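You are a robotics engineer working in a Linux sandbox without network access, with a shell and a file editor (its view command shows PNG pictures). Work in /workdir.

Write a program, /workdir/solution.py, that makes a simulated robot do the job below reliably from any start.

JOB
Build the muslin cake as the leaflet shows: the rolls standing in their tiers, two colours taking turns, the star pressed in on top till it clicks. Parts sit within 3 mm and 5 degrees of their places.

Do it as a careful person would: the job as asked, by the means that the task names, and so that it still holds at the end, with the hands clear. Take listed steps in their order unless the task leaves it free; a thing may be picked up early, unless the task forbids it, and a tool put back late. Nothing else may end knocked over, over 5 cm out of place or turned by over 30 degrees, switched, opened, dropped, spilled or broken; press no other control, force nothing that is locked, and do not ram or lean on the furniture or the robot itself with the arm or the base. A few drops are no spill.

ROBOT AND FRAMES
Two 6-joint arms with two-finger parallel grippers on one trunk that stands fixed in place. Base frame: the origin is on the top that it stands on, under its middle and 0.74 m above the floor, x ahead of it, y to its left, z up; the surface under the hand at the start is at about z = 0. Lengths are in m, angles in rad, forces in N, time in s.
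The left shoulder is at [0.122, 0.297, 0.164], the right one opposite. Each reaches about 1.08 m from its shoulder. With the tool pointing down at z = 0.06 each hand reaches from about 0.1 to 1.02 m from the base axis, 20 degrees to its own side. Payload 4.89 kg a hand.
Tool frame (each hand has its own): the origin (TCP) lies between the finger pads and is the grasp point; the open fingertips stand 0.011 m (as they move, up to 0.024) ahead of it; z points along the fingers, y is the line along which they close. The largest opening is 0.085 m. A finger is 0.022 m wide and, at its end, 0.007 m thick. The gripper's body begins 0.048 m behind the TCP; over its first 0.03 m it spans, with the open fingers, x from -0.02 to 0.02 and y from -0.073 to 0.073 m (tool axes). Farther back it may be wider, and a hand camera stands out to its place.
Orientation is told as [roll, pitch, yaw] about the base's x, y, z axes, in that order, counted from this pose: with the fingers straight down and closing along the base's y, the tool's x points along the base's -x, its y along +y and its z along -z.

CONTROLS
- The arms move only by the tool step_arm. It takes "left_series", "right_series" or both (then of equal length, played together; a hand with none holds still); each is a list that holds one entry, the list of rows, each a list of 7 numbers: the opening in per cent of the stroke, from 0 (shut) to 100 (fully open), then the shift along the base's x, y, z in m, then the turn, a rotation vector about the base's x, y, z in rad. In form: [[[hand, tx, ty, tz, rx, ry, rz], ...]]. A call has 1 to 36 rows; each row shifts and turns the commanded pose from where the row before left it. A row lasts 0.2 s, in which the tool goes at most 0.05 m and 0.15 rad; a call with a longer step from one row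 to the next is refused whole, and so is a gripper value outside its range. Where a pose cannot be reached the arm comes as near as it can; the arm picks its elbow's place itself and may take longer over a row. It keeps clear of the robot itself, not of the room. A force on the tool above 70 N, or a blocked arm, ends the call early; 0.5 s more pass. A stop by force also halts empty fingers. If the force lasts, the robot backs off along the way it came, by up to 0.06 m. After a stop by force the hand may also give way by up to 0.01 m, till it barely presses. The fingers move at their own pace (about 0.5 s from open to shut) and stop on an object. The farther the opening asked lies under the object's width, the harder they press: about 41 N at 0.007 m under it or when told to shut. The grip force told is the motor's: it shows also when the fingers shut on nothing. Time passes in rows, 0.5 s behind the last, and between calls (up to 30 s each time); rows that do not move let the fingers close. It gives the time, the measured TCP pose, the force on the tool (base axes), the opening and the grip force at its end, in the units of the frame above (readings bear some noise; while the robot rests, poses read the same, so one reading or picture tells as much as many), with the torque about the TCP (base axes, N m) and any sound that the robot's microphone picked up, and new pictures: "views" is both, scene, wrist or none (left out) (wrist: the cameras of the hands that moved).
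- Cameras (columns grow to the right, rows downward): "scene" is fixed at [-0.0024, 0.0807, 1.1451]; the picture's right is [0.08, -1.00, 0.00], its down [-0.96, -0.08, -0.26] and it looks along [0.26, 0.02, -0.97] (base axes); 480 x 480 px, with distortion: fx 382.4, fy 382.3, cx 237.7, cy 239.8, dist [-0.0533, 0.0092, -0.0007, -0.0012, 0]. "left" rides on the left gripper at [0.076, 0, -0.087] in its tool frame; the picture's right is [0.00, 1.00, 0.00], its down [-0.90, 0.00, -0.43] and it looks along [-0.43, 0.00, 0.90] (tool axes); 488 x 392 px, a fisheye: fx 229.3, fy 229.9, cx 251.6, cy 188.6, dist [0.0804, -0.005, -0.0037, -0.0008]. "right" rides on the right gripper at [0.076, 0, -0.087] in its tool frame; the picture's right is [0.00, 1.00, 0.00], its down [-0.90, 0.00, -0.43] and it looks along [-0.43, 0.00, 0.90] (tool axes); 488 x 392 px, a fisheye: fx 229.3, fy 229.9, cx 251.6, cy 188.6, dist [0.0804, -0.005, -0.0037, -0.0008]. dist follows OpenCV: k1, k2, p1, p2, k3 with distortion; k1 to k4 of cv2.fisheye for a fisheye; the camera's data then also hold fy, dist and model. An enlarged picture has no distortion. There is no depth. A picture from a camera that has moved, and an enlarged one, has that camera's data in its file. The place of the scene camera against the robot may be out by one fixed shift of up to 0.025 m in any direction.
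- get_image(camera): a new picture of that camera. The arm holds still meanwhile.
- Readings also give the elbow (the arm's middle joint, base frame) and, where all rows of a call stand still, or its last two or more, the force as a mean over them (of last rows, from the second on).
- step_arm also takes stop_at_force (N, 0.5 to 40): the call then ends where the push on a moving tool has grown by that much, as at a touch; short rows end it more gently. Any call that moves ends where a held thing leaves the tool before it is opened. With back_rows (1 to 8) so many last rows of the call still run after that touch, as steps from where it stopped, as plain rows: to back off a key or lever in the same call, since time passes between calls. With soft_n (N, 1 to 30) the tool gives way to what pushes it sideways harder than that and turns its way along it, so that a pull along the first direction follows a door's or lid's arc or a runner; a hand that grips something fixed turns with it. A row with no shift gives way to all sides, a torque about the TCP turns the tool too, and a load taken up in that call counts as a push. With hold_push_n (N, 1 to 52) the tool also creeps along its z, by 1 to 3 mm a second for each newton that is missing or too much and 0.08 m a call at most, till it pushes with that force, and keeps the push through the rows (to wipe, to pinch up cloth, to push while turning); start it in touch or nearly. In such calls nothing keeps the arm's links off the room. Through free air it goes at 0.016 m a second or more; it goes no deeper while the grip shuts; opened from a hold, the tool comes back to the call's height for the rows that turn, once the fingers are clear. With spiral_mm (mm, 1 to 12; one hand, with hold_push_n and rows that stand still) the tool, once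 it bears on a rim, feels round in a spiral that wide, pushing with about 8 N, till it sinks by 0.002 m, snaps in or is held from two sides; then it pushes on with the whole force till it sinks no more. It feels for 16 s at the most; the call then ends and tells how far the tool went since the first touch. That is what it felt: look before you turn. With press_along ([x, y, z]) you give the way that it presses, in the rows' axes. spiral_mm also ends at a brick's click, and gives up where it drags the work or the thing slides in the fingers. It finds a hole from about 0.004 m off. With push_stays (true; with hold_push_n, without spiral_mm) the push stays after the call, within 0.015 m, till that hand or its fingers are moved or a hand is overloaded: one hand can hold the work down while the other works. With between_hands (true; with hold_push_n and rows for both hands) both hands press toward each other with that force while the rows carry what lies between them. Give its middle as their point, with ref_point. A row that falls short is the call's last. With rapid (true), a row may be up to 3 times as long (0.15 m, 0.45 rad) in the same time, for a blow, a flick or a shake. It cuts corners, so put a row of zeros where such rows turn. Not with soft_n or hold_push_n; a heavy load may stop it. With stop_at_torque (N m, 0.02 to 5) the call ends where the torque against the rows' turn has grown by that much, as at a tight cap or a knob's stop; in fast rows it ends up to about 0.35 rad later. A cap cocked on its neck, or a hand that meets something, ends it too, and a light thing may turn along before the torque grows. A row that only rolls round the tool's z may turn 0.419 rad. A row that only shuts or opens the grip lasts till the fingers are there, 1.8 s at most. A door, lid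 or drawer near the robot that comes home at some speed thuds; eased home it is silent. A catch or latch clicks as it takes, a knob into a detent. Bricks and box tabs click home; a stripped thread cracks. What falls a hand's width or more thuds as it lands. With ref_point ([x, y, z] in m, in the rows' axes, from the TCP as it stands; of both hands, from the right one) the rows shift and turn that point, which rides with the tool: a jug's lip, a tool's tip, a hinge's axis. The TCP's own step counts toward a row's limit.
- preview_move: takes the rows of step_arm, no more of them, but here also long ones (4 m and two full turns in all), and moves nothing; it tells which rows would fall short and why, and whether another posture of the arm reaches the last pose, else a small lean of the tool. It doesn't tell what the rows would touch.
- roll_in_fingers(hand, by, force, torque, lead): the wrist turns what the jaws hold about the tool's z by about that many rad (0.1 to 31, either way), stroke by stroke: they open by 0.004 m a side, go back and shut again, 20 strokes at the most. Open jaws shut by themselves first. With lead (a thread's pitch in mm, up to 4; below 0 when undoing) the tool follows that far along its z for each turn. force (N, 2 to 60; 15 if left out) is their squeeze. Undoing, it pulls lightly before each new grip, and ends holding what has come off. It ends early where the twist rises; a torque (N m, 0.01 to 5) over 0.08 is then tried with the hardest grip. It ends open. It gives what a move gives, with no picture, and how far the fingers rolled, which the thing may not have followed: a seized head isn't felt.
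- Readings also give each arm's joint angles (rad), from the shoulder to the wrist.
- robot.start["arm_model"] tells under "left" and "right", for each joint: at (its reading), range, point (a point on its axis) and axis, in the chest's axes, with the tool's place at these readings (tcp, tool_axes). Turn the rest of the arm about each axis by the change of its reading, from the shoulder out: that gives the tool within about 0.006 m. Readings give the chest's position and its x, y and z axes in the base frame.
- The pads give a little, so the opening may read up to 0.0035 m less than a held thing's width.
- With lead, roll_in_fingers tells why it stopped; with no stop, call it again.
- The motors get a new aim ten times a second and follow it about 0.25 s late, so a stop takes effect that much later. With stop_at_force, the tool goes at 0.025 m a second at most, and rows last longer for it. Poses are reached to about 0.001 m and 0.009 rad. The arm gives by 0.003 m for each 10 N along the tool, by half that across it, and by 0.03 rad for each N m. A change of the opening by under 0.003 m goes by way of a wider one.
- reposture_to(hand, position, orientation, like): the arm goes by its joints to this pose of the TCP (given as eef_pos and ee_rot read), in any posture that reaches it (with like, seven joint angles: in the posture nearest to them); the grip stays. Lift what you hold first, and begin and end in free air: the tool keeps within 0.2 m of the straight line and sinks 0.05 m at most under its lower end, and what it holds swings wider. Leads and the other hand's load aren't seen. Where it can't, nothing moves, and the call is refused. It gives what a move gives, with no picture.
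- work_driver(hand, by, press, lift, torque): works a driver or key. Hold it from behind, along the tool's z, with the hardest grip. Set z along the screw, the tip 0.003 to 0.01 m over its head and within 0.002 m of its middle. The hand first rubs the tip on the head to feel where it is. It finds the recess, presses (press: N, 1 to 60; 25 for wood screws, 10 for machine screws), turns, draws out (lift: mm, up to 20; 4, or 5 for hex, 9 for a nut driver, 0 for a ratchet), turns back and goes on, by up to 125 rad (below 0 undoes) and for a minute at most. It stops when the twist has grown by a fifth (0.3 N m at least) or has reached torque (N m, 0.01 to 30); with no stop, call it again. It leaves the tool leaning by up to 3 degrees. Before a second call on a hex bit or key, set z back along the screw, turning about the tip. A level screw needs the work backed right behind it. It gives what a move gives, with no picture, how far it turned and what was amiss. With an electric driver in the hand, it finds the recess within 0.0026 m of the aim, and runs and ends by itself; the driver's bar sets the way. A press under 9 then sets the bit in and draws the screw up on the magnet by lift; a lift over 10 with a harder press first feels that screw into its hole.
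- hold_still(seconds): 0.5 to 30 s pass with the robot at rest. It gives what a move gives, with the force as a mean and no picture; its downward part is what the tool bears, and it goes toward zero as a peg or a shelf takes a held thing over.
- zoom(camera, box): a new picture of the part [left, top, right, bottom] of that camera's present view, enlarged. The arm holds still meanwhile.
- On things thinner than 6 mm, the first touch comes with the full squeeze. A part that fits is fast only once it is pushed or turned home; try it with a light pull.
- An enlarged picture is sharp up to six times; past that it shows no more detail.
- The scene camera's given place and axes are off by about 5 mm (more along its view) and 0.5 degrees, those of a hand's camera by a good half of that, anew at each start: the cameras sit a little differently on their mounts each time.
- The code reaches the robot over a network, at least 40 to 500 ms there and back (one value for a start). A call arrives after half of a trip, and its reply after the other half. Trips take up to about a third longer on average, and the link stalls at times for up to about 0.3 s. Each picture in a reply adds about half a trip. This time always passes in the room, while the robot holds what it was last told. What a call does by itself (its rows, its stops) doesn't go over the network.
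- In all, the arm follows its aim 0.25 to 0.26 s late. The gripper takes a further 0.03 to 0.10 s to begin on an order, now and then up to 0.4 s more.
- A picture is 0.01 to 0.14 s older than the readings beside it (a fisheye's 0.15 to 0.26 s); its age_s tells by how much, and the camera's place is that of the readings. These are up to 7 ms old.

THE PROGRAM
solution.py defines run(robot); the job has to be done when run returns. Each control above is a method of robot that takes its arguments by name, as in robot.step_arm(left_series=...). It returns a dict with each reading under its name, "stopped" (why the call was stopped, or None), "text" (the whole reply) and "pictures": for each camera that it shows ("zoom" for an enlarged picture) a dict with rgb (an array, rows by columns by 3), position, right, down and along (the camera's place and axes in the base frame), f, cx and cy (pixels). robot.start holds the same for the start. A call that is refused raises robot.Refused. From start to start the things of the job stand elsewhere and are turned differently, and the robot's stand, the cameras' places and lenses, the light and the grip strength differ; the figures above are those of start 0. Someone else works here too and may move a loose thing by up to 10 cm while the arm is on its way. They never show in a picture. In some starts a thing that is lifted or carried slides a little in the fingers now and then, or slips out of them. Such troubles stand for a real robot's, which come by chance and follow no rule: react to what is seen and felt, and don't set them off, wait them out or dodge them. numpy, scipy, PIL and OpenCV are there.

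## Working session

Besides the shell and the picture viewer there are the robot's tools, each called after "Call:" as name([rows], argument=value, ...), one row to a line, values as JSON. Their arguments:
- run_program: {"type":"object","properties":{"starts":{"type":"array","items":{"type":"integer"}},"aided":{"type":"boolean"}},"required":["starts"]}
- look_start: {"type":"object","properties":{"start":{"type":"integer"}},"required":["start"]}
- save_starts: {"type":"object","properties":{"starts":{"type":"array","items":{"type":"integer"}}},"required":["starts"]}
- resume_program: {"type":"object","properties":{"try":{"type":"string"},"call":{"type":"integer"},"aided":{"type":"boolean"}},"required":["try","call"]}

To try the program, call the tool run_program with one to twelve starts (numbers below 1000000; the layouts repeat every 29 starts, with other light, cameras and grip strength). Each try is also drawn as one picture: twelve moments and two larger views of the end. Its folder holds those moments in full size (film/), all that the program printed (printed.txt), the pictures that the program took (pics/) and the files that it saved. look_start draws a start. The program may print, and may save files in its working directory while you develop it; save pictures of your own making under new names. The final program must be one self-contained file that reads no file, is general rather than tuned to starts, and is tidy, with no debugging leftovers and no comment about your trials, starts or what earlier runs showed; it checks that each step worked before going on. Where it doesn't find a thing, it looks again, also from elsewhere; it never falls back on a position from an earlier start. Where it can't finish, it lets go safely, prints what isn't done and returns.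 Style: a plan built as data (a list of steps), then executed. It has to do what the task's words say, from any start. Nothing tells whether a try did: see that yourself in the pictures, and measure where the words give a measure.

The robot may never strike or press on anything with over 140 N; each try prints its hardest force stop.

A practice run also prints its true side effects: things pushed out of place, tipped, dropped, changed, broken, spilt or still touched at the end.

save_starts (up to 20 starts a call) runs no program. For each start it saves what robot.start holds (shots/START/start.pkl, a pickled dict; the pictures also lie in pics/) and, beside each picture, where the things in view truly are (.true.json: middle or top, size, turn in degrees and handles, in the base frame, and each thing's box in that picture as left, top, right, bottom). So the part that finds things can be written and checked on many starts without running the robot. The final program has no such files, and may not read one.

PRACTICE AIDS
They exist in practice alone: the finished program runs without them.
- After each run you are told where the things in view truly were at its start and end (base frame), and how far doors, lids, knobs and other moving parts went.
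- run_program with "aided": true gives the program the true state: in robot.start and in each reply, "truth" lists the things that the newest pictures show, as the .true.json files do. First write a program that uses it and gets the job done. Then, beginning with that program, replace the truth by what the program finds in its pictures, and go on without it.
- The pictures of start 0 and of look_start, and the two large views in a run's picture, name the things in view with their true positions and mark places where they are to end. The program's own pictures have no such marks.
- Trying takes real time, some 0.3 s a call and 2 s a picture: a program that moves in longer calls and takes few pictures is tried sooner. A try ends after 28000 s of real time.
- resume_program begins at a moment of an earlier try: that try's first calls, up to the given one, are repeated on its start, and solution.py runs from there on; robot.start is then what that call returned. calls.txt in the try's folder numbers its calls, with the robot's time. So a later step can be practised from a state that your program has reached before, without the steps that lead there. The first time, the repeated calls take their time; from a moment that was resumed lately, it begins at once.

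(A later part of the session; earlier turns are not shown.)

```bash
cd /workdir && cat src/80_builder.py src/90_plan.py
```

```text
# -------------------------------------------------------------- the handwork

FINGER_ROOM, LET_GO, SQUEEZE = 0.014, 0.005, 0.008
HOVER = 0.03
OFF_CENTRE, LAST_GRIP = 0.004, 0.012
GOOD_SLACK = 0.012
RELAYS = 5
LEANS, LYING_LEANS = (0.0, 0.25, -0.25, 0.5, -0.5, 0.75, -0.7, 1.0), (1.0, 0.8, -0.55, -0.75)
IN_PLACE = 0.003
SLIDES = (0.0, -0.005, -0.01, -0.015)

# Shifts in mm, outward and along the ring, with which a roll is tried past the post and then past the rim.
PAST_POST = [(2.5, 0), (4, 1.5), (4, -1.5), (5.5, 0), (5.5, 3), (5.5, -3)]
PAST_RIM = [-0.6, -1.4, -0.6, -2.2, -3.0]

# How a part is to be held (its axis so far off the pads' middle, the fingertips so deep) and where it goes.
Seat = namedtuple("Seat", "foot yaw offset depth")
Move = namedtuple("Move", "merit arm parking grip seat")


def grip_width(shape):
    return {Roll: lambda: 2 * shape.radius, Tray: lambda: 2 * shape.post, Star: lambda: shape.thickness}[type(shape)]()


def grip_top(shape):
    """Height of the upper end of what the fingers close on."""
    return shape.post_top if isinstance(shape, Tray) else shape.height


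def hand_on(thing, yaw, lean, offset, depth):
    """The pose in which the hand holds a part."""
    pad = min(depth / 2, 0.011)
    pose = pose_with([offset, 0, fingertip(grip_width(thing.shape)) - pad],
                     thing.along(grip_top(thing.shape) - depth + pad), yaw, lean)
    hand = carried(hand_balls(grip_width(thing.shape)), pose)
    return pose.shifted(UP * max(0.0, 0.004 - (hand[:, 2] - hand[:, 3]).min()))


def search_pattern(step):
    """Shifts that cover the plane round a point, the smallest first."""
    shifts = [step * (a * heading(0) + b * heading(np.pi / 3)) for a in range(-3, 4) for b in range(-3, 4)]
    return sorted(shifts, key=np.linalg.norm)[:31]


def upright_pose(load, foot, yaw):
    """The pose in which the part in the hand stands upright with its foot there."""
    return pose_with(load.foot, foot, yaw, np.arctan2(load.axis[0], -load.axis[2]))


def resting_pose(load, spot, yaw):
    """The pose in which the part in the hand stands on a spot; or lies there, if the hand cannot lean so far."""
    pose = upright_pose(load, spot, yaw)
    if abs(pose.lean) < 1.1:
        return pose
    return pose_with(load.middle, spot + load.shape.radius * UP, yaw, pose.lean - np.sign(pose.lean) * np.pi / 2)


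class Builder:
    """Carries out the steps of the plan."""

    def __init__(self, robot, plan):
        self.robot, self.plan = robot, plan
        self.room = Room(robot)
        self.lookout = Lookout(self.room)
        self.phase = 0.0
        self.move, self.clicked = None, False

    @property
    def tray(self):
        return [part for part in self.room.cake if isinstance(part.shape, Tray)][-1]

    @property
    def holding(self):
        return [arm for arm in self.room.arms if arm.load]

    # ---- where things go

    def slot(self, tier, index):
        """The bearing of a place in a tier's ring, and the foot of a roll in it."""
        step = 2 * np.pi / tier.count
        snug = 0.0002 / tier.ring * ((tier.count - 2) / 2 - index) * (index < tier.count - 1)
        angle = self.phase + index * step + snug
        return angle, self.tray.along(tier.tray.floor) + tier.ring * heading(angle)

    def seats(self, step):
        """The ways to put a step's part in its place."""
        shape, tray = step.shape, self.tray
        if isinstance(shape, Tray):
            return [Seat(tray.along(tray.shape.post_top), yaw, 0.0, shape.grip_depth) for yaw in np.arange(8) * np.pi / 4]
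        if shape is STAR:
            return [Seat(tray.along(NARROW.post_top - STAR.peg), self.phase + side * np.pi / 2, 0.0, STAR.grip_depth)
                    for side in (1, -1)]
        angle, foot = self.slot(step.tier, step.index)
        if step.index == step.tier.count - 1:
            return [Seat(foot + (LAST_GRIP + 0.002) * UP, angle + turned, 0.0, LAST_GRIP) for turned in (0, np.pi)]
        return [Seat(foot, angle + np.radians(27) + turned, side * OFF_CENTRE, shape.grip_depth)
                for turned, side in ((0, 1), (np.pi, -1))]

    def goal(self, step):
        """The step's part as it is to stand in the cake."""
        foot = self.slot(step.tier, step.index)[1] if step.tier else self.seats(step)[0].foot
        return Thing(step.shape, step.colour, foot, UP, yaw=self.phase + np.pi / 2)

    def approach(self, load, seat):
        """The poses from which the hand looks at the cake and from which it lowers the part into its seat."""
        over = max(part.top[2] for part in self.room.cake)
        final = upright_pose(load, seat.foot, seat.yaw)
        entry = final.shifted((over + 0.006 - seat.foot[2]) * UP)
        ahead = 0.012 if isinstance(load.shape, Roll) else -0.004
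        camera = self.tray.foot - ahead * heading(seat.yaw)
        viewing = pose_with(CAMERA, camera, seat.yaw, final.lean).at_height(entry.p[2] + 0.03)
        return viewing, entry, final

    # ---- choosing how

    def seat_slack(self, clearance, thing, seat):
        """The room that an arm has for putting a part in its seat."""
        standing = replace(thing, foot=seat.foot, axis=UP)
        pose = hand_on(standing, seat.yaw, 0.0, seat.offset, seat.depth)
        viewing, entry, final = self.approach(standing.seen_from(pose.p, pose.axes), seat)
        opening = grip_width(thing.shape) + LET_GO
        return min(clearance(viewing, opening), clearance(entry, opening, NARROW_BERTH),
                   clearance(final, opening, -GOOD_SLACK))

    @staticmethod
    def grip_slack(clearance, thing, pose):
        opening = grip_width(thing.shape) + FINGER_ROOM
        slack = clearance(pose, opening, NARROW_BERTH)
        for back in (0.03, 0.065) * bool(slack > -0.005):
            slack = min(slack, clearance(pose.backed(back), opening, NARROW_BERTH))
        return slack

    def grips(self, thing, offset, depth, leans):
        """Poses in which a part could be taken."""
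        if thing.shape is STAR and thing.upright:
            return [hand_on(thing, thing.yaw + turned, lean, offset, depth) for turned in (0, np.pi) for lean in leans]
        if thing.upright:
            return [hand_on(thing, yaw, lean, offset, depth) for yaw in np.arange(24) * np.pi / 12 for lean in leans]
        ends = [thing, replace(thing, foot=thing.top, axis=-thing.axis)]
        return [hand_on(end, bearing(end.axis) + np.pi * (lean < 0), lean, 0.0, each)
                for end in ends for lean in leans for each in (depth, 1.3 * depth)]

    def handy(self, thing):
        """Whether an arm that can work at the finished cake could easily take a part: a standing one
        straight from above, a lying one so that it can stand it up."""
        room, over = self.room, self.room.cake[0].foot + 0.3 * UP
        poses = self.grips(thing, 0.0, thing.shape.grip_depth, [0.0] if thing.upright else LYING_LEANS)
        for arm in room.arms:
            clearance = Clearance(room, arm, room.parkings(room.other(arm))[0], thing, grown=True)
            works = all(any(clearance(Pose(over, yaw + turned), 0.04) > 0 for turned in (0, np.pi)) for yaw in (0, 1, 2))
            if works and any(self.grip_slack(clearance, thing, pose) > 0.004 and clearance(pose.shifted(0.2 * UP)) > 0
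                             for pose in poses):
                return True
        return False

    def direct_moves(self, clearance, parking, thing, step):
        """Ways for an arm to take a part straight from above and put it into the cake."""
        arm, grips = clearance.arm, {}
        for seat in self.seats(step) if thing.upright else ():
            slack = self.seat_slack(clearance, thing, seat)
            if slack < -GIVES[1]:
                continue
            if seat.offset not in grips:
                grips[seat.offset] = [(self.grip_slack(clearance, thing, pose), pose)
                                      for pose in self.grips(thing, seat.offset, seat.depth, [0.0])]
            for room_to_grip, pose in grips[seat.offset]:
                if room_to_grip > 0:
                    effort = (0.001 * abs(wrap(pose.yaw - seat.yaw)) + 0.0005 * abs(wrap(pose.yaw - arm.pose.yaw))
                              + 0.004 * (arm is not self.lookout.arm) + 0.001 * (seat.offset < 0)
                              + 0.008 * (arm.links(pose.shifted(0.2 * UP)) is None))
                    yield Move(min(slack, room_to_grip, GOOD_SLACK) - effort, arm, parking, pose, seat)

    def relay_moves(self, clearance, parking, thing, step):
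        """Ways for an arm to take a part somehow, so as to stand it on a handier spot."""
        spots = self.room.free_spots(clearance.arm, thing)[:40:2]
        if not any(self.handy(replace(thing, foot=spot, axis=UP)) for spot in spots):
            return
        for pose in self.grips(thing, 0.0, thing.shape.grip_depth, LEANS if thing.upright else (*LYING_LEANS, 0.0)):
            slack = self.grip_slack(clearance, thing, pose)
            lean = max(abs(pose.lean), abs(upright_pose(thing.seen_from(pose.p, pose.axes), thing.foot, 0.0).lean))
            if slack > -0.002:
                yield Move(min(slack, 0.02) - 0.012 * min(lean, np.pi - lean), clearance.arm, parking, pose, None)

    def moves(self, planner, things, step):
        """Parts with moves to make with them: a few good ones for each parking, the tight ones last."""
        room, tight = self.room, []
        for number, thing in itertools.product(range(len(PARKINGS)), things):
            moves = []
            for arm in room.arms:
                parking = room.parkings(room.other(arm))[number]
                found = planner(Clearance(room, arm, parking, thing), parking, thing, step)
                moves += sorted(found, key=lambda move: -move.merit)[:12:3]
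            for move in sorted(moves, key=lambda move: -move.merit):
                if move.merit > 0.002:
                    yield thing, move
                else:
                    tight.append((thing, move))
        yield from sorted(tight, key=lambda pair: -pair[1].merit)[:12]

    def workable(self, thing, move):
        """Parks the other arm for a move, and tells whether all the ways of that move are free."""
        room, arm = self.room, move.arm
        if not room.make_way(arm, move.parking):
            return False
        hover, load = self.hover(thing, move.grip), thing.seen_from(move.grip.p, move.grip.axes)
        if move.seat and not any(room.ways(arm, self.approach(load, move.seat)[0], hover, load, thing)):
            return False
        way = next(room.ways(arm, hover), None)
        return way is not None and arm.allowed(way[::2] + straight(hover, move.grip, 0.01))

    def choose(self, step):
        """A part and a move with it: into the cake, else to a better spot, else out of the way of the part needed."""
        room = self.room
        things = [thing for thing in room.loose if thing.kind == (step.shape, step.colour)]
        things.sort(key=lambda thing: apart(thing.foot, self.tray.foot))

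        def distance(other):
            gaps = [apart(other.middle, thing.middle) - 0.13 for thing in things]
            gaps += [apart(other.middle, arm.base) - 0.27 for arm in room.arms if other.top[2] > UNDER_SHOULDER]
            return min(gaps)

        others = sorted((other for other in room.loose if things and other not in things and distance(other) < 0),
                        key=distance)
        for planner, some in [(self.direct_moves, things), (self.relay_moves, things), (self.relay_moves, others)]:
            for thing, move in self.moves(planner, some, step):
                if self.workable(thing, move):
                    return thing, move
        raise Setback(f"no {step.colour} {step.shape.name} is in sight and reach")

    # ---- taking and setting down

    @staticmethod
    def hover(thing, grip):
        """The pose on the way to a grip in which the fingertips are a little short of the part."""
        shape, along = thing.shape, grip.axes[:, 2]
        nearest = min((end - grip.p) @ along for end in (thing.foot, thing.top))
        nearest -= shape.radius * np.linalg.norm(np.cross(thing.axis, along)) * isinstance(shape, Roll)
        return grip.backed(fingertip(0.01) - nearest + HOVER)

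    def measure(self, arm, thing, reach):
        """The part as the hand's camera shows it from where it is."""
        shape = thing.shape
        if isinstance(shape, Tray):
            view = self.room.zoom(arm, thing.along(shape.rim_top), shape.rim_out + reach + 0.004, thing)
            return fit_tray(view, thing, reach)
        if shape is STAR:
            found = fit_star([self.room.zoom(arm, thing.along(STAR.middle), 0.045, thing)], thing)
            return thing if found and apart(found.foot, thing.foot) < 0.004 else None
        if not thing.upright:
            return thing
        return fit_roll(self.room.zoom(arm, thing.top, shape.radius + reach + 0.002, thing), thing, reach)

    def take(self, thing, move):
        room, arm, shape = self.room, move.arm, thing.shape
        self.move, self.lookout.arm = move, arm
        arm.opening = round(grip_width(shape) + FINGER_ROOM, 4)
        room.travel(arm, self.hover(thing, move.grip))
        found = self.measure(arm, thing, 0.012)
        if not found:
            thing.sure = False
            raise Setback(f"the {thing} is not where it was", thing.middle)
        grip = move.grip.shifted(found.foot - thing.foot)
        thing.foot = found.foot
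        near = self.hover(thing, grip).backed(0.004 - HOVER)
        arm.go(near, 0.02)
        arm.settle(near, np.zeros(3), 0.0008)
        if not arm.feel(arm.pose.shifted(grip.p - near.p)):
            raise Setback(f"the fingers touched something on their way down to the {thing}", thing.middle)
        arm.set_opening(grip_width(shape) - SQUEEZE)
        if abs(arm.width - grip_width(shape) + 0.001) > 0.003:
            raise Setback(f"the fingers did not close on the {thing}", thing.middle)
        room.loose.remove(thing)
        if not thing.upright and thing.axis @ arm.axes[:, 2] > 0:
            thing = replace(thing, foot=thing.top, axis=-thing.axis)
        load = thing.seen_from(arm.p, arm.axes)
        arm.load = replace(load, foot=load.foot * [1, 0, 1], axis=load.axis * [1, 0, 1] / np.hypot(*load.axis[::2]))
        if not arm.go(arm.pose.shifted(0.012 * UP), 0.01) or not arm.go(self.hover(thing, grip).shifted(0.012 * UP), 0.02):
            raise Setback(f"the {thing} could not be lifted")

    def release(self, arm):
        """Opens the fingers a little and draws them back. Gives the part as it was left."""
        thing, arm.load = arm.held, None
        arm.set_opening(grip_width(thing.shape) + LET_GO)
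        clear = self.hover(thing, arm.pose)
        arm.feel(clear.backed(0.004 - HOVER))
        arm.go(clear, 0.02)
        return thing

    def set_down(self, arm):
        """Puts the part in the hand on a free spot, if possible one from which it is easy to take."""
< truncated 21 characters >ce = self.room, Clearance(self.room, arm)
        opening = grip_width(arm.load.shape) + LET_GO
        spots, misses = room.free_spots(arm, arm.held), Counter()
        for choosy, spot in itertools.product((True, False), spots):
            poses = [resting_pose(arm.load, spot, yaw) for yaw in arm.pose.yaw + np.arange(12) * np.pi / 6]
            poses = [pose for pose in poses if misses[choosy] < 12 and clearance(pose, opening, 0.008) > 0.001]
            for pose in sorted(poses, key=lambda pose: abs(wrap(pose.yaw - arm.pose.yaw)))[:4]:
                left = replace(arm.load.held_in(pose.p, pose.axes), yaw=pose.yaw)
                if clearance(self.hover(left, pose), opening) < 0.004 or (choosy and not self.handy(left)):
                    continue
                if room.try_travel(arm, pose.shifted(0.03 * UP), GIVES[:1] if choosy else GIVES):
                    arm.feel(pose.shifted(-0.02 * UP))
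                    self.release(arm)
                    room.loose.append(left)
                    return
                misses[choosy] += 1
        raise Setback(f"there is no free spot for the {arm.load}")

    # ---- the cake

    def shift_cake(self, found):
        shift = found.foot - self.tray.foot
        for part in self.room.cake:
            part.foot = part.foot + shift

    def sight_cake(self, arm):
        """Measures the uppermost tray anew and shifts the whole cake with it."""
        tray = self.tray
        view = self.room.zoom(arm, tray.along(tray.shape.post_top), tray.shape.rim_out + 0.008, tray)
        found = fit_tray(view, tray, 0.008)
        if not found:
            raise Setback("the cake is not where it was", tray.foot)
        self.shift_cake(found)

    def find_cake(self):
        """Looks for the uppermost tray in a wide circle round where it was."""
        tray = self.tray
        for arm in self.lookout.visit(tray.top, 0.33, 3, leans=(0.1, 0.3)):
            view = View(self.room.zoom(arm, tray.top, 0.12 + tray.shape.rim_out).picture, arm.mount, arm.tint)
            shifts = itertools.product(*[np.linspace(-0.09, 0.09, 7)] * 2, [0])
            fits = (fit_tray(view, tray.moved(shift), 0.016) for shift in sorted(shifts, key=np.linalg.norm))
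            found = next((fit for fit in fits if fit and fit.score > 0.6), None)
            if found:
                self.shift_cake(found)
                return

    def fetch(self, step):
        """Gets the step's part into a hand that can put it in its seat."""
        for _ in range(RELAYS):
            if not self.holding:
                self.take(*self.choose(step))
            if self.move.seat:
                return
            self.set_down(self.move.arm)
        raise Setback(f"no {step.colour} {step.shape.name} can be brought to the cake")

    def bring(self, step):
        """Holds the step's part over its place in the cake. Gives the arm and the part's seat."""
        self.fetch(step)
        arm, number = self.move.arm, [seat.yaw for seat in self.seats(step)].index(self.move.seat.yaw)
        self.room.travel(arm, self.approach(arm.load, self.seats(step)[number])[0])
        self.sight_cake(arm)
        self.check_grip(arm)
        seat = self.seats(step)[number]
        if not arm.go(self.approach(arm.load, seat)[1], 0.02):
            raise Setback(f"the {arm.load} cannot be brought over its place")
        return arm, seat

    def check_grip(self, arm):
        """Measures how the part sits in the fingers; it may have slid down in them."""
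        held, shape = arm.held, arm.load.shape
        if isinstance(shape, Roll):
            view = self.room.zoom(arm, held.along(shape.height - 0.005), shape.radius + 0.012, arm.load)
            found = fit_shifted_roll(view, held, SLIDES)
        elif isinstance(shape, Tray):
            view = self.room.zoom(arm, held.along(shape.rim_top - 0.005), shape.rim_out + 0.01, arm.load)
            fits = [fit_tray(view, held.moved(slide * held.axis), 0.004, freedoms=3, post=0.0) for slide in SLIDES]
            found = max(filter(None, fits), key=lambda fit: fit.score, default=None)
        else:
            return
        if not found:
            raise Setback(f"the {held} has shifted in the fingers")
        arm.load = found.seen_from(arm.p, arm.axes)

    @staticmethod
    def lowerings(arm, seat, edge, goal, shifts, tolerance, force=5):
        """Lowers the part in the hand past an edge towards a goal, both told as heights over its seat, and gives
        the height reached. Each further time it is lifted first and tried a little to the side."""
        final = upright_pose(arm.load, seat.foot, seat.yaw)

        def height():
            return arm.held.foot[2] - seat.foot[2]

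        for number, shift in enumerate(shifts):
            above = final.shifted(shift + (max(edge, height() * (number > 0)) + 0.003) * UP)
            if above.p[2] > arm.p[2] + 0.002:
                arm.go(arm.pose.at_height(above.p[2]), 0.005)
            if arm.feel(above):
                arm.settle(above, arm.load.foot, tolerance)
            before = np.inf
            while goal + 0.003 < height() < min(before, edge) - 0.002 or before == np.inf:
                before = height()
                arm.slide((goal - before) * UP, force)
            yield height()

    def lower(self, arm, seat, edge, goal, shifts, tolerance, enough):
        if not any(height < enough for height in self.lowerings(arm, seat, edge, goal, shifts, tolerance)):
            raise Setback(f"the {arm.load} did not go down into its place")

    def leave(self, arm, step):
        """Lets go of the step's part, and counts it to the cake if it shows in its place."""
        self.release(arm)
        part = self.goal(step)
        found = self.measure(arm, part, 0.006)
        if not found or apart(found.foot, part.foot) > IN_PLACE:
            raise Setback(f"the {part} does not show in its place", part.foot)
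        self.room.cake.append(part)

    # ---- the steps

    def check_feet(self, step):
        self.lookout.check_feet()

    def find_parts(self, step):
        room = self.room
        self.lookout.survey()
        room.cake = [thing for thing in room.loose if thing.shape is BOARD]
        room.loose = [thing for thing in room.loose if thing.shape is not BOARD]
        if not room.cake:
            raise Setback("the board is not in sight")

    def turn_pattern(self, step):
        """Chooses where round the board the rings begin, so that an arm has room for every part."""
        room, slacks = self.room, {}
        for self.phase in np.radians([0, 20, -20, 40, 80, 100, 140, 160, 200, 220, 260, 280]):
            least = GOOD_SLACK
            for later in filter(lambda each: each.shape, self.plan):
                part = self.goal(later)
                clearances = (Clearance(room, arm, parking, grown=True)
                              for arm in room.arms for parking in room.parkings(room.other(arm))[:2])
                least = min(least, max(self.seat_slack(clearance, part, seat)
                                       for clearance in clearances for seat in self.seats(later)))
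                room.cake.append(part)
            del room.cake[1:]
            slacks[self.phase] = least
            if least == GOOD_SLACK:
                break
        self.phase = max(slacks, key=slacks.get)

    def gather(self, step):
        """Where the cake will stand in the way of a shoulder, moves the parts that it would cut off."""
        room = self.room
        if all(np.allclose(room.grown_span(arm), room.span(arm), atol=0.1) for arm in room.arms):
            return
        for arm in self.holding:
            self.set_down(arm)
        for thing in sorted(room.loose, key=lambda thing: -apart(thing.foot, self.tray.foot)):
            moves = () if thing.upright and self.handy(thing) else self.moves(self.relay_moves, [thing], step)
            move = next((move for _, move in moves if self.workable(thing, move)), None)
            if move:
                self.take(thing, move)
                self.set_down(move.arm)

    def stand_roll(self, step):
        arm, seat = self.bring(step)
        tray, last = step.tier.tray, step.index == step.tier.count - 1
        angle, _ = self.slot(step.tier, step.index)
        out, onward = heading(angle), heading(angle + np.pi / 2)
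        tops, rim = (self.tray.along(z)[2] - seat.foot[2] for z in (tray.post_top + 0.003, tray.rim_top))
        aside = 0.0015 * onward * (step.index > 0 and not last)
        shifts = [aside + (a * out + b * onward) / 1000 for a, b in PAST_POST]
        self.lower(arm, seat, tops, rim + 0.005, shifts, 0.001, rim + 0.01)
        shifts = [a * out / 1000 for a in PAST_RIM]
        self.lower(arm, seat, rim, -0.002 * (not last), shifts, 0.0006, max(rim - 0.008, 0.003))
        self.leave(arm, step)

    def stack_tier(self, step):
        arm, seat = self.bring(step)
        below = self.tray.shape
        self.lower(arm, seat, below.height - below.post_top, -0.002, search_pattern(0.0015), 0.0005, 0.004)
        self.leave(arm, step)

    def press_star(self, step):
        arm, seat = self.bring(step)
        arm.heard = ""

        def clicked():
            return "snap" in arm.heard or "click" in arm.heard

        heights = self.lowerings(arm, seat, STAR.peg, -0.005, search_pattern(0.001), 0.0005, force=10)
        if not any(clicked() or height < STAR.peg / 2 for height in heights):
            raise Setback("the star did not go into the post")
        for force in (15, 22, 30):
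            if not clicked():
                arm.slide(-0.012 * UP, force)
        if not clicked():
            raise Setback("the star did not click")
        self.clicked = True
        self.leave(arm, step)

    def clear_hands(self, step=None):
        for arm in self.room.arms:
            self.room.park(arm)

    # ---- setbacks

    def press_home(self, roll):
        """Presses on a roll with the fingertips; tells whether it stands on the floor of its tray."""
        arm = self.move.arm
        arm.opening = 0.008
        touch = Pose(roll.top + fingertip(arm.opening) * UP, self.move.seat.yaw)
        self.room.make_way(arm, self.move.parking)
        self.room.travel(arm, touch.shifted(HOVER * UP))
        arm.slide(-(HOVER + 0.003) * UP, 10)
        home = arm.p[2] < touch.p[2] + IN_PLACE
        arm.go(touch.shifted(HOVER * UP), 0.02)
        return home

    def inspect(self, step):
        """Looks from elsewhere whether a part that left the hand over the cake stands in its place after all."""
        room, part, done = self.room, self.goal(step), False
        room.cake.append(part)
        try:
            sights = (self.measure(arm, part, 0.02) for arm in self.lookout.visit(part.top, 0.22, 3))
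            found = next(filter(None, sights), None)
            if found and apart(found.foot, part.foot) < 1.5 * IN_PLACE:
                done = self.press_home(found) if step.tier else (self.clicked or step.shape is not STAR)
            elif found:
                room.loose.append(replace(found, sure=True))
        finally:
            if not done:
                room.cake.remove(part)
        return done

    def recover(self, step, place, tries, counted):
        """Gets the hands free of whatever they met and finds out how things stand now.
        Tells whether the step turns out to be done."""
        room = self.room
        for arm in room.arms:
            if arm.p[2] < 0.3:
                if not arm.load:
                    arm.set_opening(max(arm.opening, arm.width + LET_GO))
                arm.feel(arm.pose.backed(0.06))
        if place is not None and step.shape and apart(place, self.tray.foot) < BOARD.radius + 0.02:
            if self.holding:
                self.find_cake()
            elif self.move and self.move.seat and self.inspect(step):
                return True
        if place is not None:
            self.lookout.look_round(place)
        for arm in self.holding * (tries > 1):
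            self.set_down(arm)
        parts = room.loose + [arm.load for arm in self.holding]
        unknown = step.shape and all(part.kind != (step.shape, step.colour) for part in parts)
        if room.cake and (unknown or len(parts) < counted or tries == TRIES - 2):
            self.lookout.survey()
        return False

    def attempt(self, step):
        """Does a step, with a few more tries if it meets setbacks. Tells whether it is done."""
        place, counted = None, len(self.room.loose)
        for tries in range(TRIES):
            try:
                if not (tries and self.recover(step, place, tries, counted)):
                    step.action(self, step)
                return True
            except (Setback, self.robot.Refused) as trouble:
                print(f"{step.words}: {trouble}")
                place = getattr(trouble, "place", None)
        return False

    def let_go(self):
        """Sets down what is in the hands, if need be straight below, and takes them clear."""
        for arm in self.holding:
            with suppress(Setback, self.robot.Refused):
                self.set_down(arm)
        with suppress(Setback, self.robot.Refused):
            for arm in self.holding:
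                arm.feel(arm.pose.at_height(0.02))
                self.release(arm)
            self.clear_hands()


# ------------------------------------------------------------------ the plan

TRIES = 6

Tier = namedtuple("Tier", "tray roll ring count colours")
Step = namedtuple("Step", "words action shape colour tier index", defaults=(None,) * 4)

TIERS = [Tier(BOARD, MUSLIN, 0.0454, 6, ("blue", "white")),
         Tier(WIDE, CLOTH, 0.0344, 6, ("yellow", "green")),
         Tier(NARROW, SOCK, 0.0243, 5, ("pink",))]


def make_plan():
    plan = [Step("look round the arms' feet", Builder.check_feet),
            Step("find the board and the parts", Builder.find_parts),
            Step("choose where the rings begin", Builder.turn_pattern),
            Step("move the parts that the cake would cut off", Builder.gather)]
    for tier in TIERS:
        if tier.tray is not BOARD:
            plan.append(Step(f"put the {tier.tray.name} on the peg", Builder.stack_tier, tier.tray, "wood"))
        for index, colour in zip(range(tier.count), itertools.cycle(tier.colours)):
            plan.append(Step(f"stand {tier.roll.name} {index + 1} ({colour}) in the {tier.tray.name}",
                             Builder.stand_roll, tier.roll, colour, tier, index))
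    return plan + [Step("press the star in", Builder.press_star, STAR, "gold"),
                   Step("take the hands clear", Builder.clear_hands)]


def run(robot):
    plan = make_plan()
    builder = Builder(robot, plan)
    for number, step in enumerate(plan):
        if not builder.attempt(step):
            builder.let_go()
            print("Not done: " + "; ".join(left.words for left in plan[number:]))
            return
    print("The cake is built.")
```

```bash
cd /workdir && cat src/10_body.py src/15_parts.py src/20_view.py
```

```text
"""Builds the muslin cake of the leaflet with two arms and their hand cameras."""
import itertools
from collections import Counter, namedtuple
from contextlib import suppress
from dataclasses import dataclass, replace
from functools import cache, cached_property

import cv2
import numpy as np
from scipy.ndimage import map_coordinates
from scipy.optimize import least_squares, minimize
from scipy.spatial.transform import Rotation
from scipy.stats.qmc import Halton

# ----------------------------------------------------------------- geometry

UP = np.array([0.0, 0.0, 1.0])
FINGERS_DOWN = np.diag([-1.0, 1.0, -1.0])


class Setback(Exception):
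    """Something did not go as meant; a new look at the place is due before the next try."""

    def __init__(self, reason, place=None):
        super().__init__(reason)
        self.place = place


def wrap(angle):
    return (angle + np.pi) % (2 * np.pi) - np.pi


def heading(angle):
    return np.array([np.cos(angle), np.sin(angle), 0.0])


def bearing(vector):
    return np.arctan2(vector[1], vector[0])


def apart(a, b):
    """Distance in the plane of the table."""
    return np.hypot(a[0] - b[0], a[1] - b[1])


def turn(rotvec):
    return cv2.Rodrigues(np.asarray(rotvec, float))[0]


def turn_between(old, new):
    return Rotation.from_matrix(new @ old.T).as_rotvec()


def across(axis):
    """Two directions square to an axis and to each other."""
    first = np.cross([0.0, 1.0, 0.0] if abs(axis[2]) > 0.7 else UP, axis)
    first /= np.linalg.norm(first)
    return first, np.cross(axis, first)


def circle(centre, radius, axis=UP, count=90):
    angle = np.linspace(0, 2 * np.pi, count, endpoint=False)[:, None]
    u, v = across(axis)
    return centre + radius * (np.cos(angle) * u + np.sin(angle) * v)


class Pose(namedtuple("Pose", "p yaw lean", defaults=(0.0,))):
    """Tool pose: fingers down, leaned about the closing line, then turned about the vertical."""

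    @property
    def axes(self):
        c, s, cl, sl = np.cos(self.yaw), np.sin(self.yaw), np.cos(self.lean), np.sin(self.lean)
        return np.array([[-c * cl, -s, -c * sl], [-s * cl, c, -s * sl], [sl, 0.0, -cl]])

    def shifted(self, by):
        return self._replace(p=self.p + by)

    def backed(self, by):
        return self.shifted(-by * self.axes[:, 2])

    def at_height(self, z):
        return self._replace(p=np.array([self.p[0], self.p[1], z]))


def pose_with(local, world, yaw, lean=0.0):
    """The pose that brings a point of the tool frame to a point of the room."""
    return Pose(np.asarray(world) - Pose(0, yaw, lean).axes @ local, yaw, lean)


# ---------------------------------------------------------------- the robot

STROKE = 0.0853
CAMERA = np.array([0.076, 0.0, -0.087])
CAMERA_DIP = 0.445
UPPER_ARM, FOREARM, SIDESTEP, WRIST, HAND = 0.425, 0.392, 0.134, 0.1, 0.242
UNDER_SHOULDER = 0.077
WIDE_BERTH, NARROW_BERTH, LINK_BERTH = 0.022, 0.0015, 0.023


def fingertip(opening):
    """How far the fingertips stand ahead of the TCP."""
    return np.sqrt(0.0572 ** 2 - (opening / 2 - 0.005) ** 2) - 0.033


def balls(a, b, radius, count):
    """A rod as a row of balls (x, y, z, radius)."""
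    a, b = np.asarray(a, float), np.asarray(b, float)
    return np.c_[a + np.linspace(0, 1, count)[:, None] * (b - a), np.full(count, radius)]


@cache
def hand_balls(opening):
    """Gripper and camera in the tool frame."""
    half, tip = opening / 2, fingertip(opening)
    rods = [balls([0, 0, -0.088], [0, 0, -0.14], 0.04, 3),
            balls([0.04, 0, -0.11], [0.082, 0, -0.1], 0.024, 3)]
    for s in (-1, 1):
        for x in (-0.0075, 0.0, 0.0075):
            rods.append(balls([x, s * (half + 0.0035), tip - 0.0035],
                              [x, s * (half + 0.0035), tip - 0.034], 0.004, 4))
        for x in (-0.004, 0.004):
            rods.append(balls([x, s * (half + 0.0075), tip - 0.013],
                              [x, s * (half + 0.0075), tip - 0.034], 0.007, 3))
        rods.append(balls([0, s * (half + 0.014), tip - 0.05],
                          [0, s * (0.045 + half / 3), -0.068], 0.016, 3))
    return np.vstack(rods)


def carried(local, pose):
    return np.c_[pose.p + local[:, :3] @ pose.axes.T, local[:, 3]]


def ball_gap(a, b):
    distance = np.linalg.norm(a[:, None, :3] - b[None, :, :3], axis=2)
    return (distance - a[:, None, 3] - b[None, :, 3]).min()


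def pillar_gap(a, pillars):
    """Least gap between balls and upright cylinders (x, y, radius, top)."""
    out = np.hypot(a[:, None, 0] - pillars[:, 0], a[:, None, 1] - pillars[:, 1]) - pillars[:, 2]
    over = a[:, None, 2] - pillars[:, 3]
    return (np.hypot(np.maximum(out, 0), np.maximum(over, 0)) - a[:, None, 3]).min()


MAST = np.vstack([balls([0, 0, 0.01], [0, 0, 0.1], 0.052, 4),
                  balls([0.045, 0, 0.11], [-0.11, 0, 0.11], 0.036, 6),
                  balls([-0.01, 0, 0.14], [-0.28, 0, 1.0], 0.03, 24)])


class Kinematics:
    """One arm in its working posture: elbow up, hand beyond the wrist."""

    def __init__(self, start, name):
        self.side = 1.0 if name == "right" else -1.0
        self.base = np.add(start["chest position"], start["arm_model"][name]["point"][0])
        self.limits = np.array(start["arm_model"][name]["range"])
        self.column = balls(self.base * [1, 1, 0.1], self.base, 0.066, 4)

    def facing(self, p):
        """Bearing of the arm's plane when the wrist is over p."""
        offset = np.arcsin(SIDESTEP / max(apart(p, self.base), SIDESTEP))
        return bearing(p - self.base) - self.side * offset

    def facing_in(self, pose):
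        return wrap(self.facing(pose.p - HAND * pose.axes[:, 2]))

    def shoulder(self, facing):
        """The shoulder's housing, which stands out sideways low over the table."""
        aside = self.side * heading(facing + np.pi / 2)
        return balls(self.base + 0.07 * aside, self.base + 0.15 * aside, 0.064, 3)

    def swivel(self, start, pillars):
        """How far the arm can turn either way from a bearing before its shoulder comes near these pillars."""
        pillars, ends = np.reshape(pillars, (-1, 4)), [-np.pi, np.pi]
        pillars = pillars[np.hypot(*(pillars[:, :2] - self.base[:2]).T) - pillars[:, 2] < 0.214 + LINK_BERTH]
        for end, step in enumerate((-0.03, 0.03)) if len(pillars) else ():
            facing, least = start, min(LINK_BERTH, pillar_gap(self.shoulder(start), pillars) - 0.0005)
            while abs(facing) < np.pi and pillar_gap(self.shoulder(facing + step), pillars) > least:
                facing += step
            ends[end] = facing + step / 3
        return ends

    def ahead(self, facing, reach, z):
        """The point that lies so far out along the arm's plane."""
        aside = self.side * SIDESTEP * heading(facing + np.pi / 2)
        return self.base * [1, 1, 0] + reach * heading(facing) + aside + z * UP

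    def links(self, pose):
        """Balls round the arm (near links, far links), or None where it cannot take the pose."""
        across, _, along = pose.axes.T
        last = pose.p - HAND * along
        if apart(last, self.base) < SIDESTEP + 0.03:
            return None
        facing = wrap(self.facing(last))
        out, aside = heading(facing), self.side * heading(facing + np.pi / 2)
        pitch = np.arctan2(-along @ out, -along[2])
        forward = np.cos(pitch) * out - np.sin(pitch) * UP
        wrist = last - WRIST * forward - 0.127 * aside
        r, h = (wrist - self.base) @ out, wrist[2] - self.base[2]
        bend = (r * r + h * h - UPPER_ARM ** 2 - FOREARM ** 2) / (2 * UPPER_ARM * FOREARM)
        if not -0.955 < bend < 0.96 or abs(along @ aside) > 0.9:
            return None
        bend = np.arccos(bend)
        lift = np.arctan2(r, h) - np.arctan2(FOREARM * np.sin(bend), UPPER_ARM + FOREARM * np.cos(bend))
        roll = np.arctan2(self.side * across @ np.cross(along, forward), -across @ forward)
        joints = np.array([self.side * facing, lift, bend, lift + bend - pitch, -roll])
        low, high = self.limits[[0, 1, 3, 4, 6]].T
        if (joints < low + 0.08).any() or (joints > high - 0.08).any():
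            return None
        elbow = self.base + UPPER_ARM * (np.sin(lift) * out + np.cos(lift) * UP)
        near = np.vstack([self.shoulder(facing), balls(self.base + 0.138 * aside, elbow + 0.138 * aside, 0.056, 9)[1:]])
        far = np.vstack([balls(wrist - 0.02 * aside, wrist + 0.127 * aside, 0.044, 4),
                         balls(last - 0.12 * forward, last, 0.044, 4),
                         balls(last - 0.02 * along, last + 0.1 * along, 0.044, 4),
                         balls(elbow + 0.15 * aside, elbow, 0.062, 4),
                         balls(elbow, wrist, 0.046, 9)[1:-1]])
        return near, far


# ---------------------------------------------------------------- the parts

Roll = namedtuple("Roll", "name radius height grip_depth")
Tray = namedtuple("Tray", "name radius height floor rim_in rim_out rim_top post post_top grip_depth")
Star = namedtuple("Star", "name radius height middle notch thickness peg grip_depth")

MUSLIN = Roll("muslin", 0.022, 0.075, 0.024)
CLOTH = Roll("face cloth", 0.0165, 0.058, 0.022)
SOCK = Roll("sock", 0.0135, 0.044, 0.017)
BOARD = Tray("board", 0.096, 0.118, 0.024, 0.0685, 0.0715, 0.056, 0.0225, 0.1005, 0.024)
WIDE = Tray("wide tier", 0.0555, 0.0805, 0.0042, 0.052, 0.055, 0.03, 0.017, 0.0635, 0.024)
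NARROW = Tray("narrow tier", 0.0425, 0.05, 0.004, 0.0388, 0.0418, 0.0247, 0.01, 0.05, 0.024)
STAR = Star("star", 0.026, 0.079, 0.0536, 0.0135, 0.01, 0.013, 0.038)

KIT = [(BOARD, "wood", 1), (WIDE, "wood", 1), (NARROW, "wood", 1), (STAR, "gold", 1),
       (MUSLIN, "blue", 3), (MUSLIN, "white", 3), (CLOTH, "yellow", 3), (CLOTH, "green", 3),
       (SOCK, "pink", 5)]


@dataclass(eq=False)
class Thing:
    """A part in the room: the middle of its foot and the way its axis points."""
    shape: tuple
    colour: str
    foot: np.ndarray
    axis: np.ndarray
    score: float = 0.0
    yaw: float = 0.0
    sure: bool = False

    def __str__(self):
        return f"{self.colour} {self.shape.name}" if isinstance(self.shape, Roll) else self.shape.name

    def along(self, height):
        return self.foot + height * self.axis

    @property
    def middle(self):
        return self.along(self.shape.height / 2)

    @property
    def top(self):
        return self.along(self.shape.height)

    @property
    def upright(self):
        return self.axis[2] > 0.8

    @property
    def kind(self):
        return self.shape, self.colour

    def moved(self, by):
        return replace(self, foot=self.foot + by)

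    def overlaps(self, other):
        return apart(self.middle, other.middle) < 0.8 * (self.shape.radius + other.shape.radius)

    def drums(self):
        """The cylinders (radius, top) that it is made of, from its foot up."""
        shape = self.shape
        if isinstance(shape, Tray):
            return [(shape.radius, shape.floor), (shape.rim_out, shape.rim_top),
                    (shape.post, shape.post_top), (0.005, shape.height)]
        return [(shape.radius, shape.height)]

    def balls(self):
        """Its surface, roughly."""
        centres = np.vstack([circle(self.along(height), radius - 0.009, self.axis, 10)
                             for radius, top in self.drums()[:3] for height in (0.009, top - 0.009)])
        return np.c_[centres, np.full(len(centres), 0.01)]

    def seen_from(self, p, axes):
        """The same part in the frame that has this origin and these axes."""
        return replace(self, foot=(self.foot - p) @ axes, axis=self.axis @ axes)

    def held_in(self, p, axes):
        """The part, told in the frame that has this origin and these axes, as it stands in the room."""
        return replace(self, foot=p + axes @ self.foot, axis=axes @ self.axis)

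    def pillars(self):
        """Upright cylinders (x, y, radius, top) that contain it."""
        shape = self.shape
        if self.upright:
            return [[*self.middle[:2], radius, self.foot[2] + top] for radius, top in self.drums()]
        points = [self.along(share * shape.height) for share in (0.2, 0.5, 0.8)]
        return [[x, y, shape.radius + 0.002, z + shape.radius] for x, y, z in points]


# ----------------------------------------------------------------- pictures

# Hue angle, strength and spread of each colour in the plane of log colour ratios.
HUES = {"blue": (-2.21, 0.58, 0.35), "green": (2.64, 0.41, 0.4), "pink": (0.15, 0.45, 0.45),
        "yellow": (1.42, 1.0, 0.2), "gold": (1.34, 1.0, 0.2), "wood": (1.14, 0.5, 0.2)}


def blur(image, sigma):
    return cv2.GaussianBlur(image, (0, 0), sigma)


class View:
    """A picture with its camera. mount corrects the camera's place, tint its colour cast;
    the robot's balls and the parts given may hide what lies behind them."""

    def __init__(self, picture, mount=np.zeros(6), tint=np.ones(3), robot=(), parts=()):
        self.picture, self.tint, self.robot, self.parts = picture, tint, robot, parts
        self.rgb = picture["rgb"]
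        given = np.column_stack([picture["right"], picture["down"], picture["along"]])
        self.centre = picture["position"] + given @ mount[:3]
        self.axes = given @ turn(mount[3:])
        self.focal = np.array([picture["f"], picture.get("fy", picture["f"])])
        self.middle = np.array([picture["cx"], picture["cy"]])
        self.fisheye = picture.get("model") == "fisheye"

    def pixels(self, points):
        q = (np.asarray(points) - self.centre) @ self.axes
        if not self.fisheye:
            return self.middle + self.focal * q[..., :2] / np.maximum(q[..., 2:], 1e-3)
        r = np.hypot(q[..., 0], q[..., 1])[..., None] + 1e-9
        angle = np.minimum(np.arctan2(r, q[..., 2:]), 1.5)
        angle = angle * np.polyval([*self.picture["dist"][::-1], 1], angle * angle)
        return self.middle + self.focal * q[..., :2] * angle / r

    def sample(self, image, points):
        """The image's values where these points show; beyond its edge the edge goes on."""
        uv = self.pixels(points)
        return map_coordinates(image, [uv[..., 1], uv[..., 0]], order=1, mode="nearest")

    def metres_per_pixel(self, point):
        return np.linalg.norm(point - self.centre) / self.focal[0]

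    @cached_property
    def depth(self):
        """How far each pixel sees before something hides the rest."""
        height, width = self.rgb.shape[:2]
        depth = np.full((height, width), 9.0, np.float32)
        if self.fisheye:
            v, u = np.mgrid[:height, :width]
            depth[np.hypot(u - self.middle[0], v - self.middle[1]) > 1.06 * self.focal[0]] = 0
        lumps = []
        for *centre, radius in self.robot:
            ray = centre - self.centre
            distance = np.linalg.norm(ray)
            if ray @ self.axes[:, 2] > 0.2 * distance and distance > 1.3 * radius:
                radius = radius / np.sqrt(1 - (radius / distance) ** 2) + 0.002
                lumps.append((distance, circle(centre, radius, ray / distance, 14)))
        for part in self.parts:
            for radius, top in part.drums():
                outline = np.vstack([circle(part.along(height), radius, part.axis, 24) for height in (0, top)])
                lumps.append((np.linalg.norm(part.along(top) - self.centre) + 0.015, outline))
        for distance, outline in sorted(lumps, key=lambda lump: -lump[0]):
            cv2.fillConvexPoly(depth, cv2.convexHull(self.pixels(outline).round().astype(np.int32)), distance)
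        return depth

    def sees(self, points):
        uv = self.pixels(points)
        depth = map_coordinates(self.depth, [uv[..., 1], uv[..., 0]], order=0)
        return depth > np.linalg.norm(points - self.centre, axis=-1)

    @cached_property
    def light(self):
        return np.log(self.rgb.astype(np.float32).mean(2) + 8)

    @cached_property
    def warmth(self):
        return (self.rgb / self.tint).astype(np.float32) @ np.float32([1.0, 0.3, -1.0]) / 128

    @cached_property
    def chroma(self):
        """Hue angle and strength of each pixel."""
        r, g, b = np.moveaxis(np.log((self.rgb + 8.0) / self.tint).astype(np.float32), 2, 0)
        return np.arctan2((r + g) / 2 - b, r - g), np.hypot((r + g) / 2 - b, r - g)

    def likeness(self, colour):
        """How much each pixel shows this colour, from 0 to 1."""
        angle, strength = self.chroma
        if colour in HUES:
            hue, full, spread = HUES[colour]
            return np.clip(2.5 * strength / full - 0.7, 0, 1) * np.exp(-(wrap(angle - hue) / spread) ** 4)
        if colour == "white":
            plain = np.clip(2.5 - cv2.dilate(blur(strength, 1), np.ones((2, 2))) / 0.1, 0, 1)
            pale = np.clip((cv2.erode(self.light, np.ones((3, 3))) - 4.2) / 0.3, 0, 1)
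            texture = blur(abs(blur(self.light, 0.6) - blur(self.light, 1.5)), 1.5)
            grain = np.percentile(texture, 25)
            wound = pale * np.clip((texture - 1.5 * grain) / (2 * grain + 0.008), 0, 1)
            ground = np.log(cv2.medianBlur(self.rgb.mean(2).astype(np.uint8), 61) + 8.0)
            bright = np.clip((cv2.dilate(self.light, np.ones((2, 2))) - ground) / 0.12, 0, 1)
            return plain * np.minimum(0.85 * wound + 0.55 * bright, 1)
        if colour == "rim":
            ridge = cv2.morphologyEx(self.light, cv2.MORPH_TOPHAT, np.ones((5, 5)))
            return np.clip(2 - strength / 0.25, 0, 1) * np.clip(ridge / 0.12, 0, 1)
        if colour == "print":
            return np.clip(blur(self.light, 1.2) - blur(self.light, 4), -0.1, 0.1) * 10
        return np.maximum(np.clip(strength / 0.15 - 1, 0, 1), np.clip(4.6 - self.light, 0, 0.3) / 0.3)

    def colour_at(self, points):
        """Which of the rolls' colours these points show."""
        r, g, b = (np.log((np.median(self.sample(self.rgb[..., c], points)) + 8.0) / self.tint[c]) for c in range(3))
        shade = complex(r - g, (r + g) / 2 - b)
        shades = {name: HUES[name][1] * np.exp(1j * HUES[name][0]) for name in ("blue", "green", "pink", "yellow")}
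        shades["white"] = 0
        return min(shades, key=lambda name: abs(shades[name] - shade))
```

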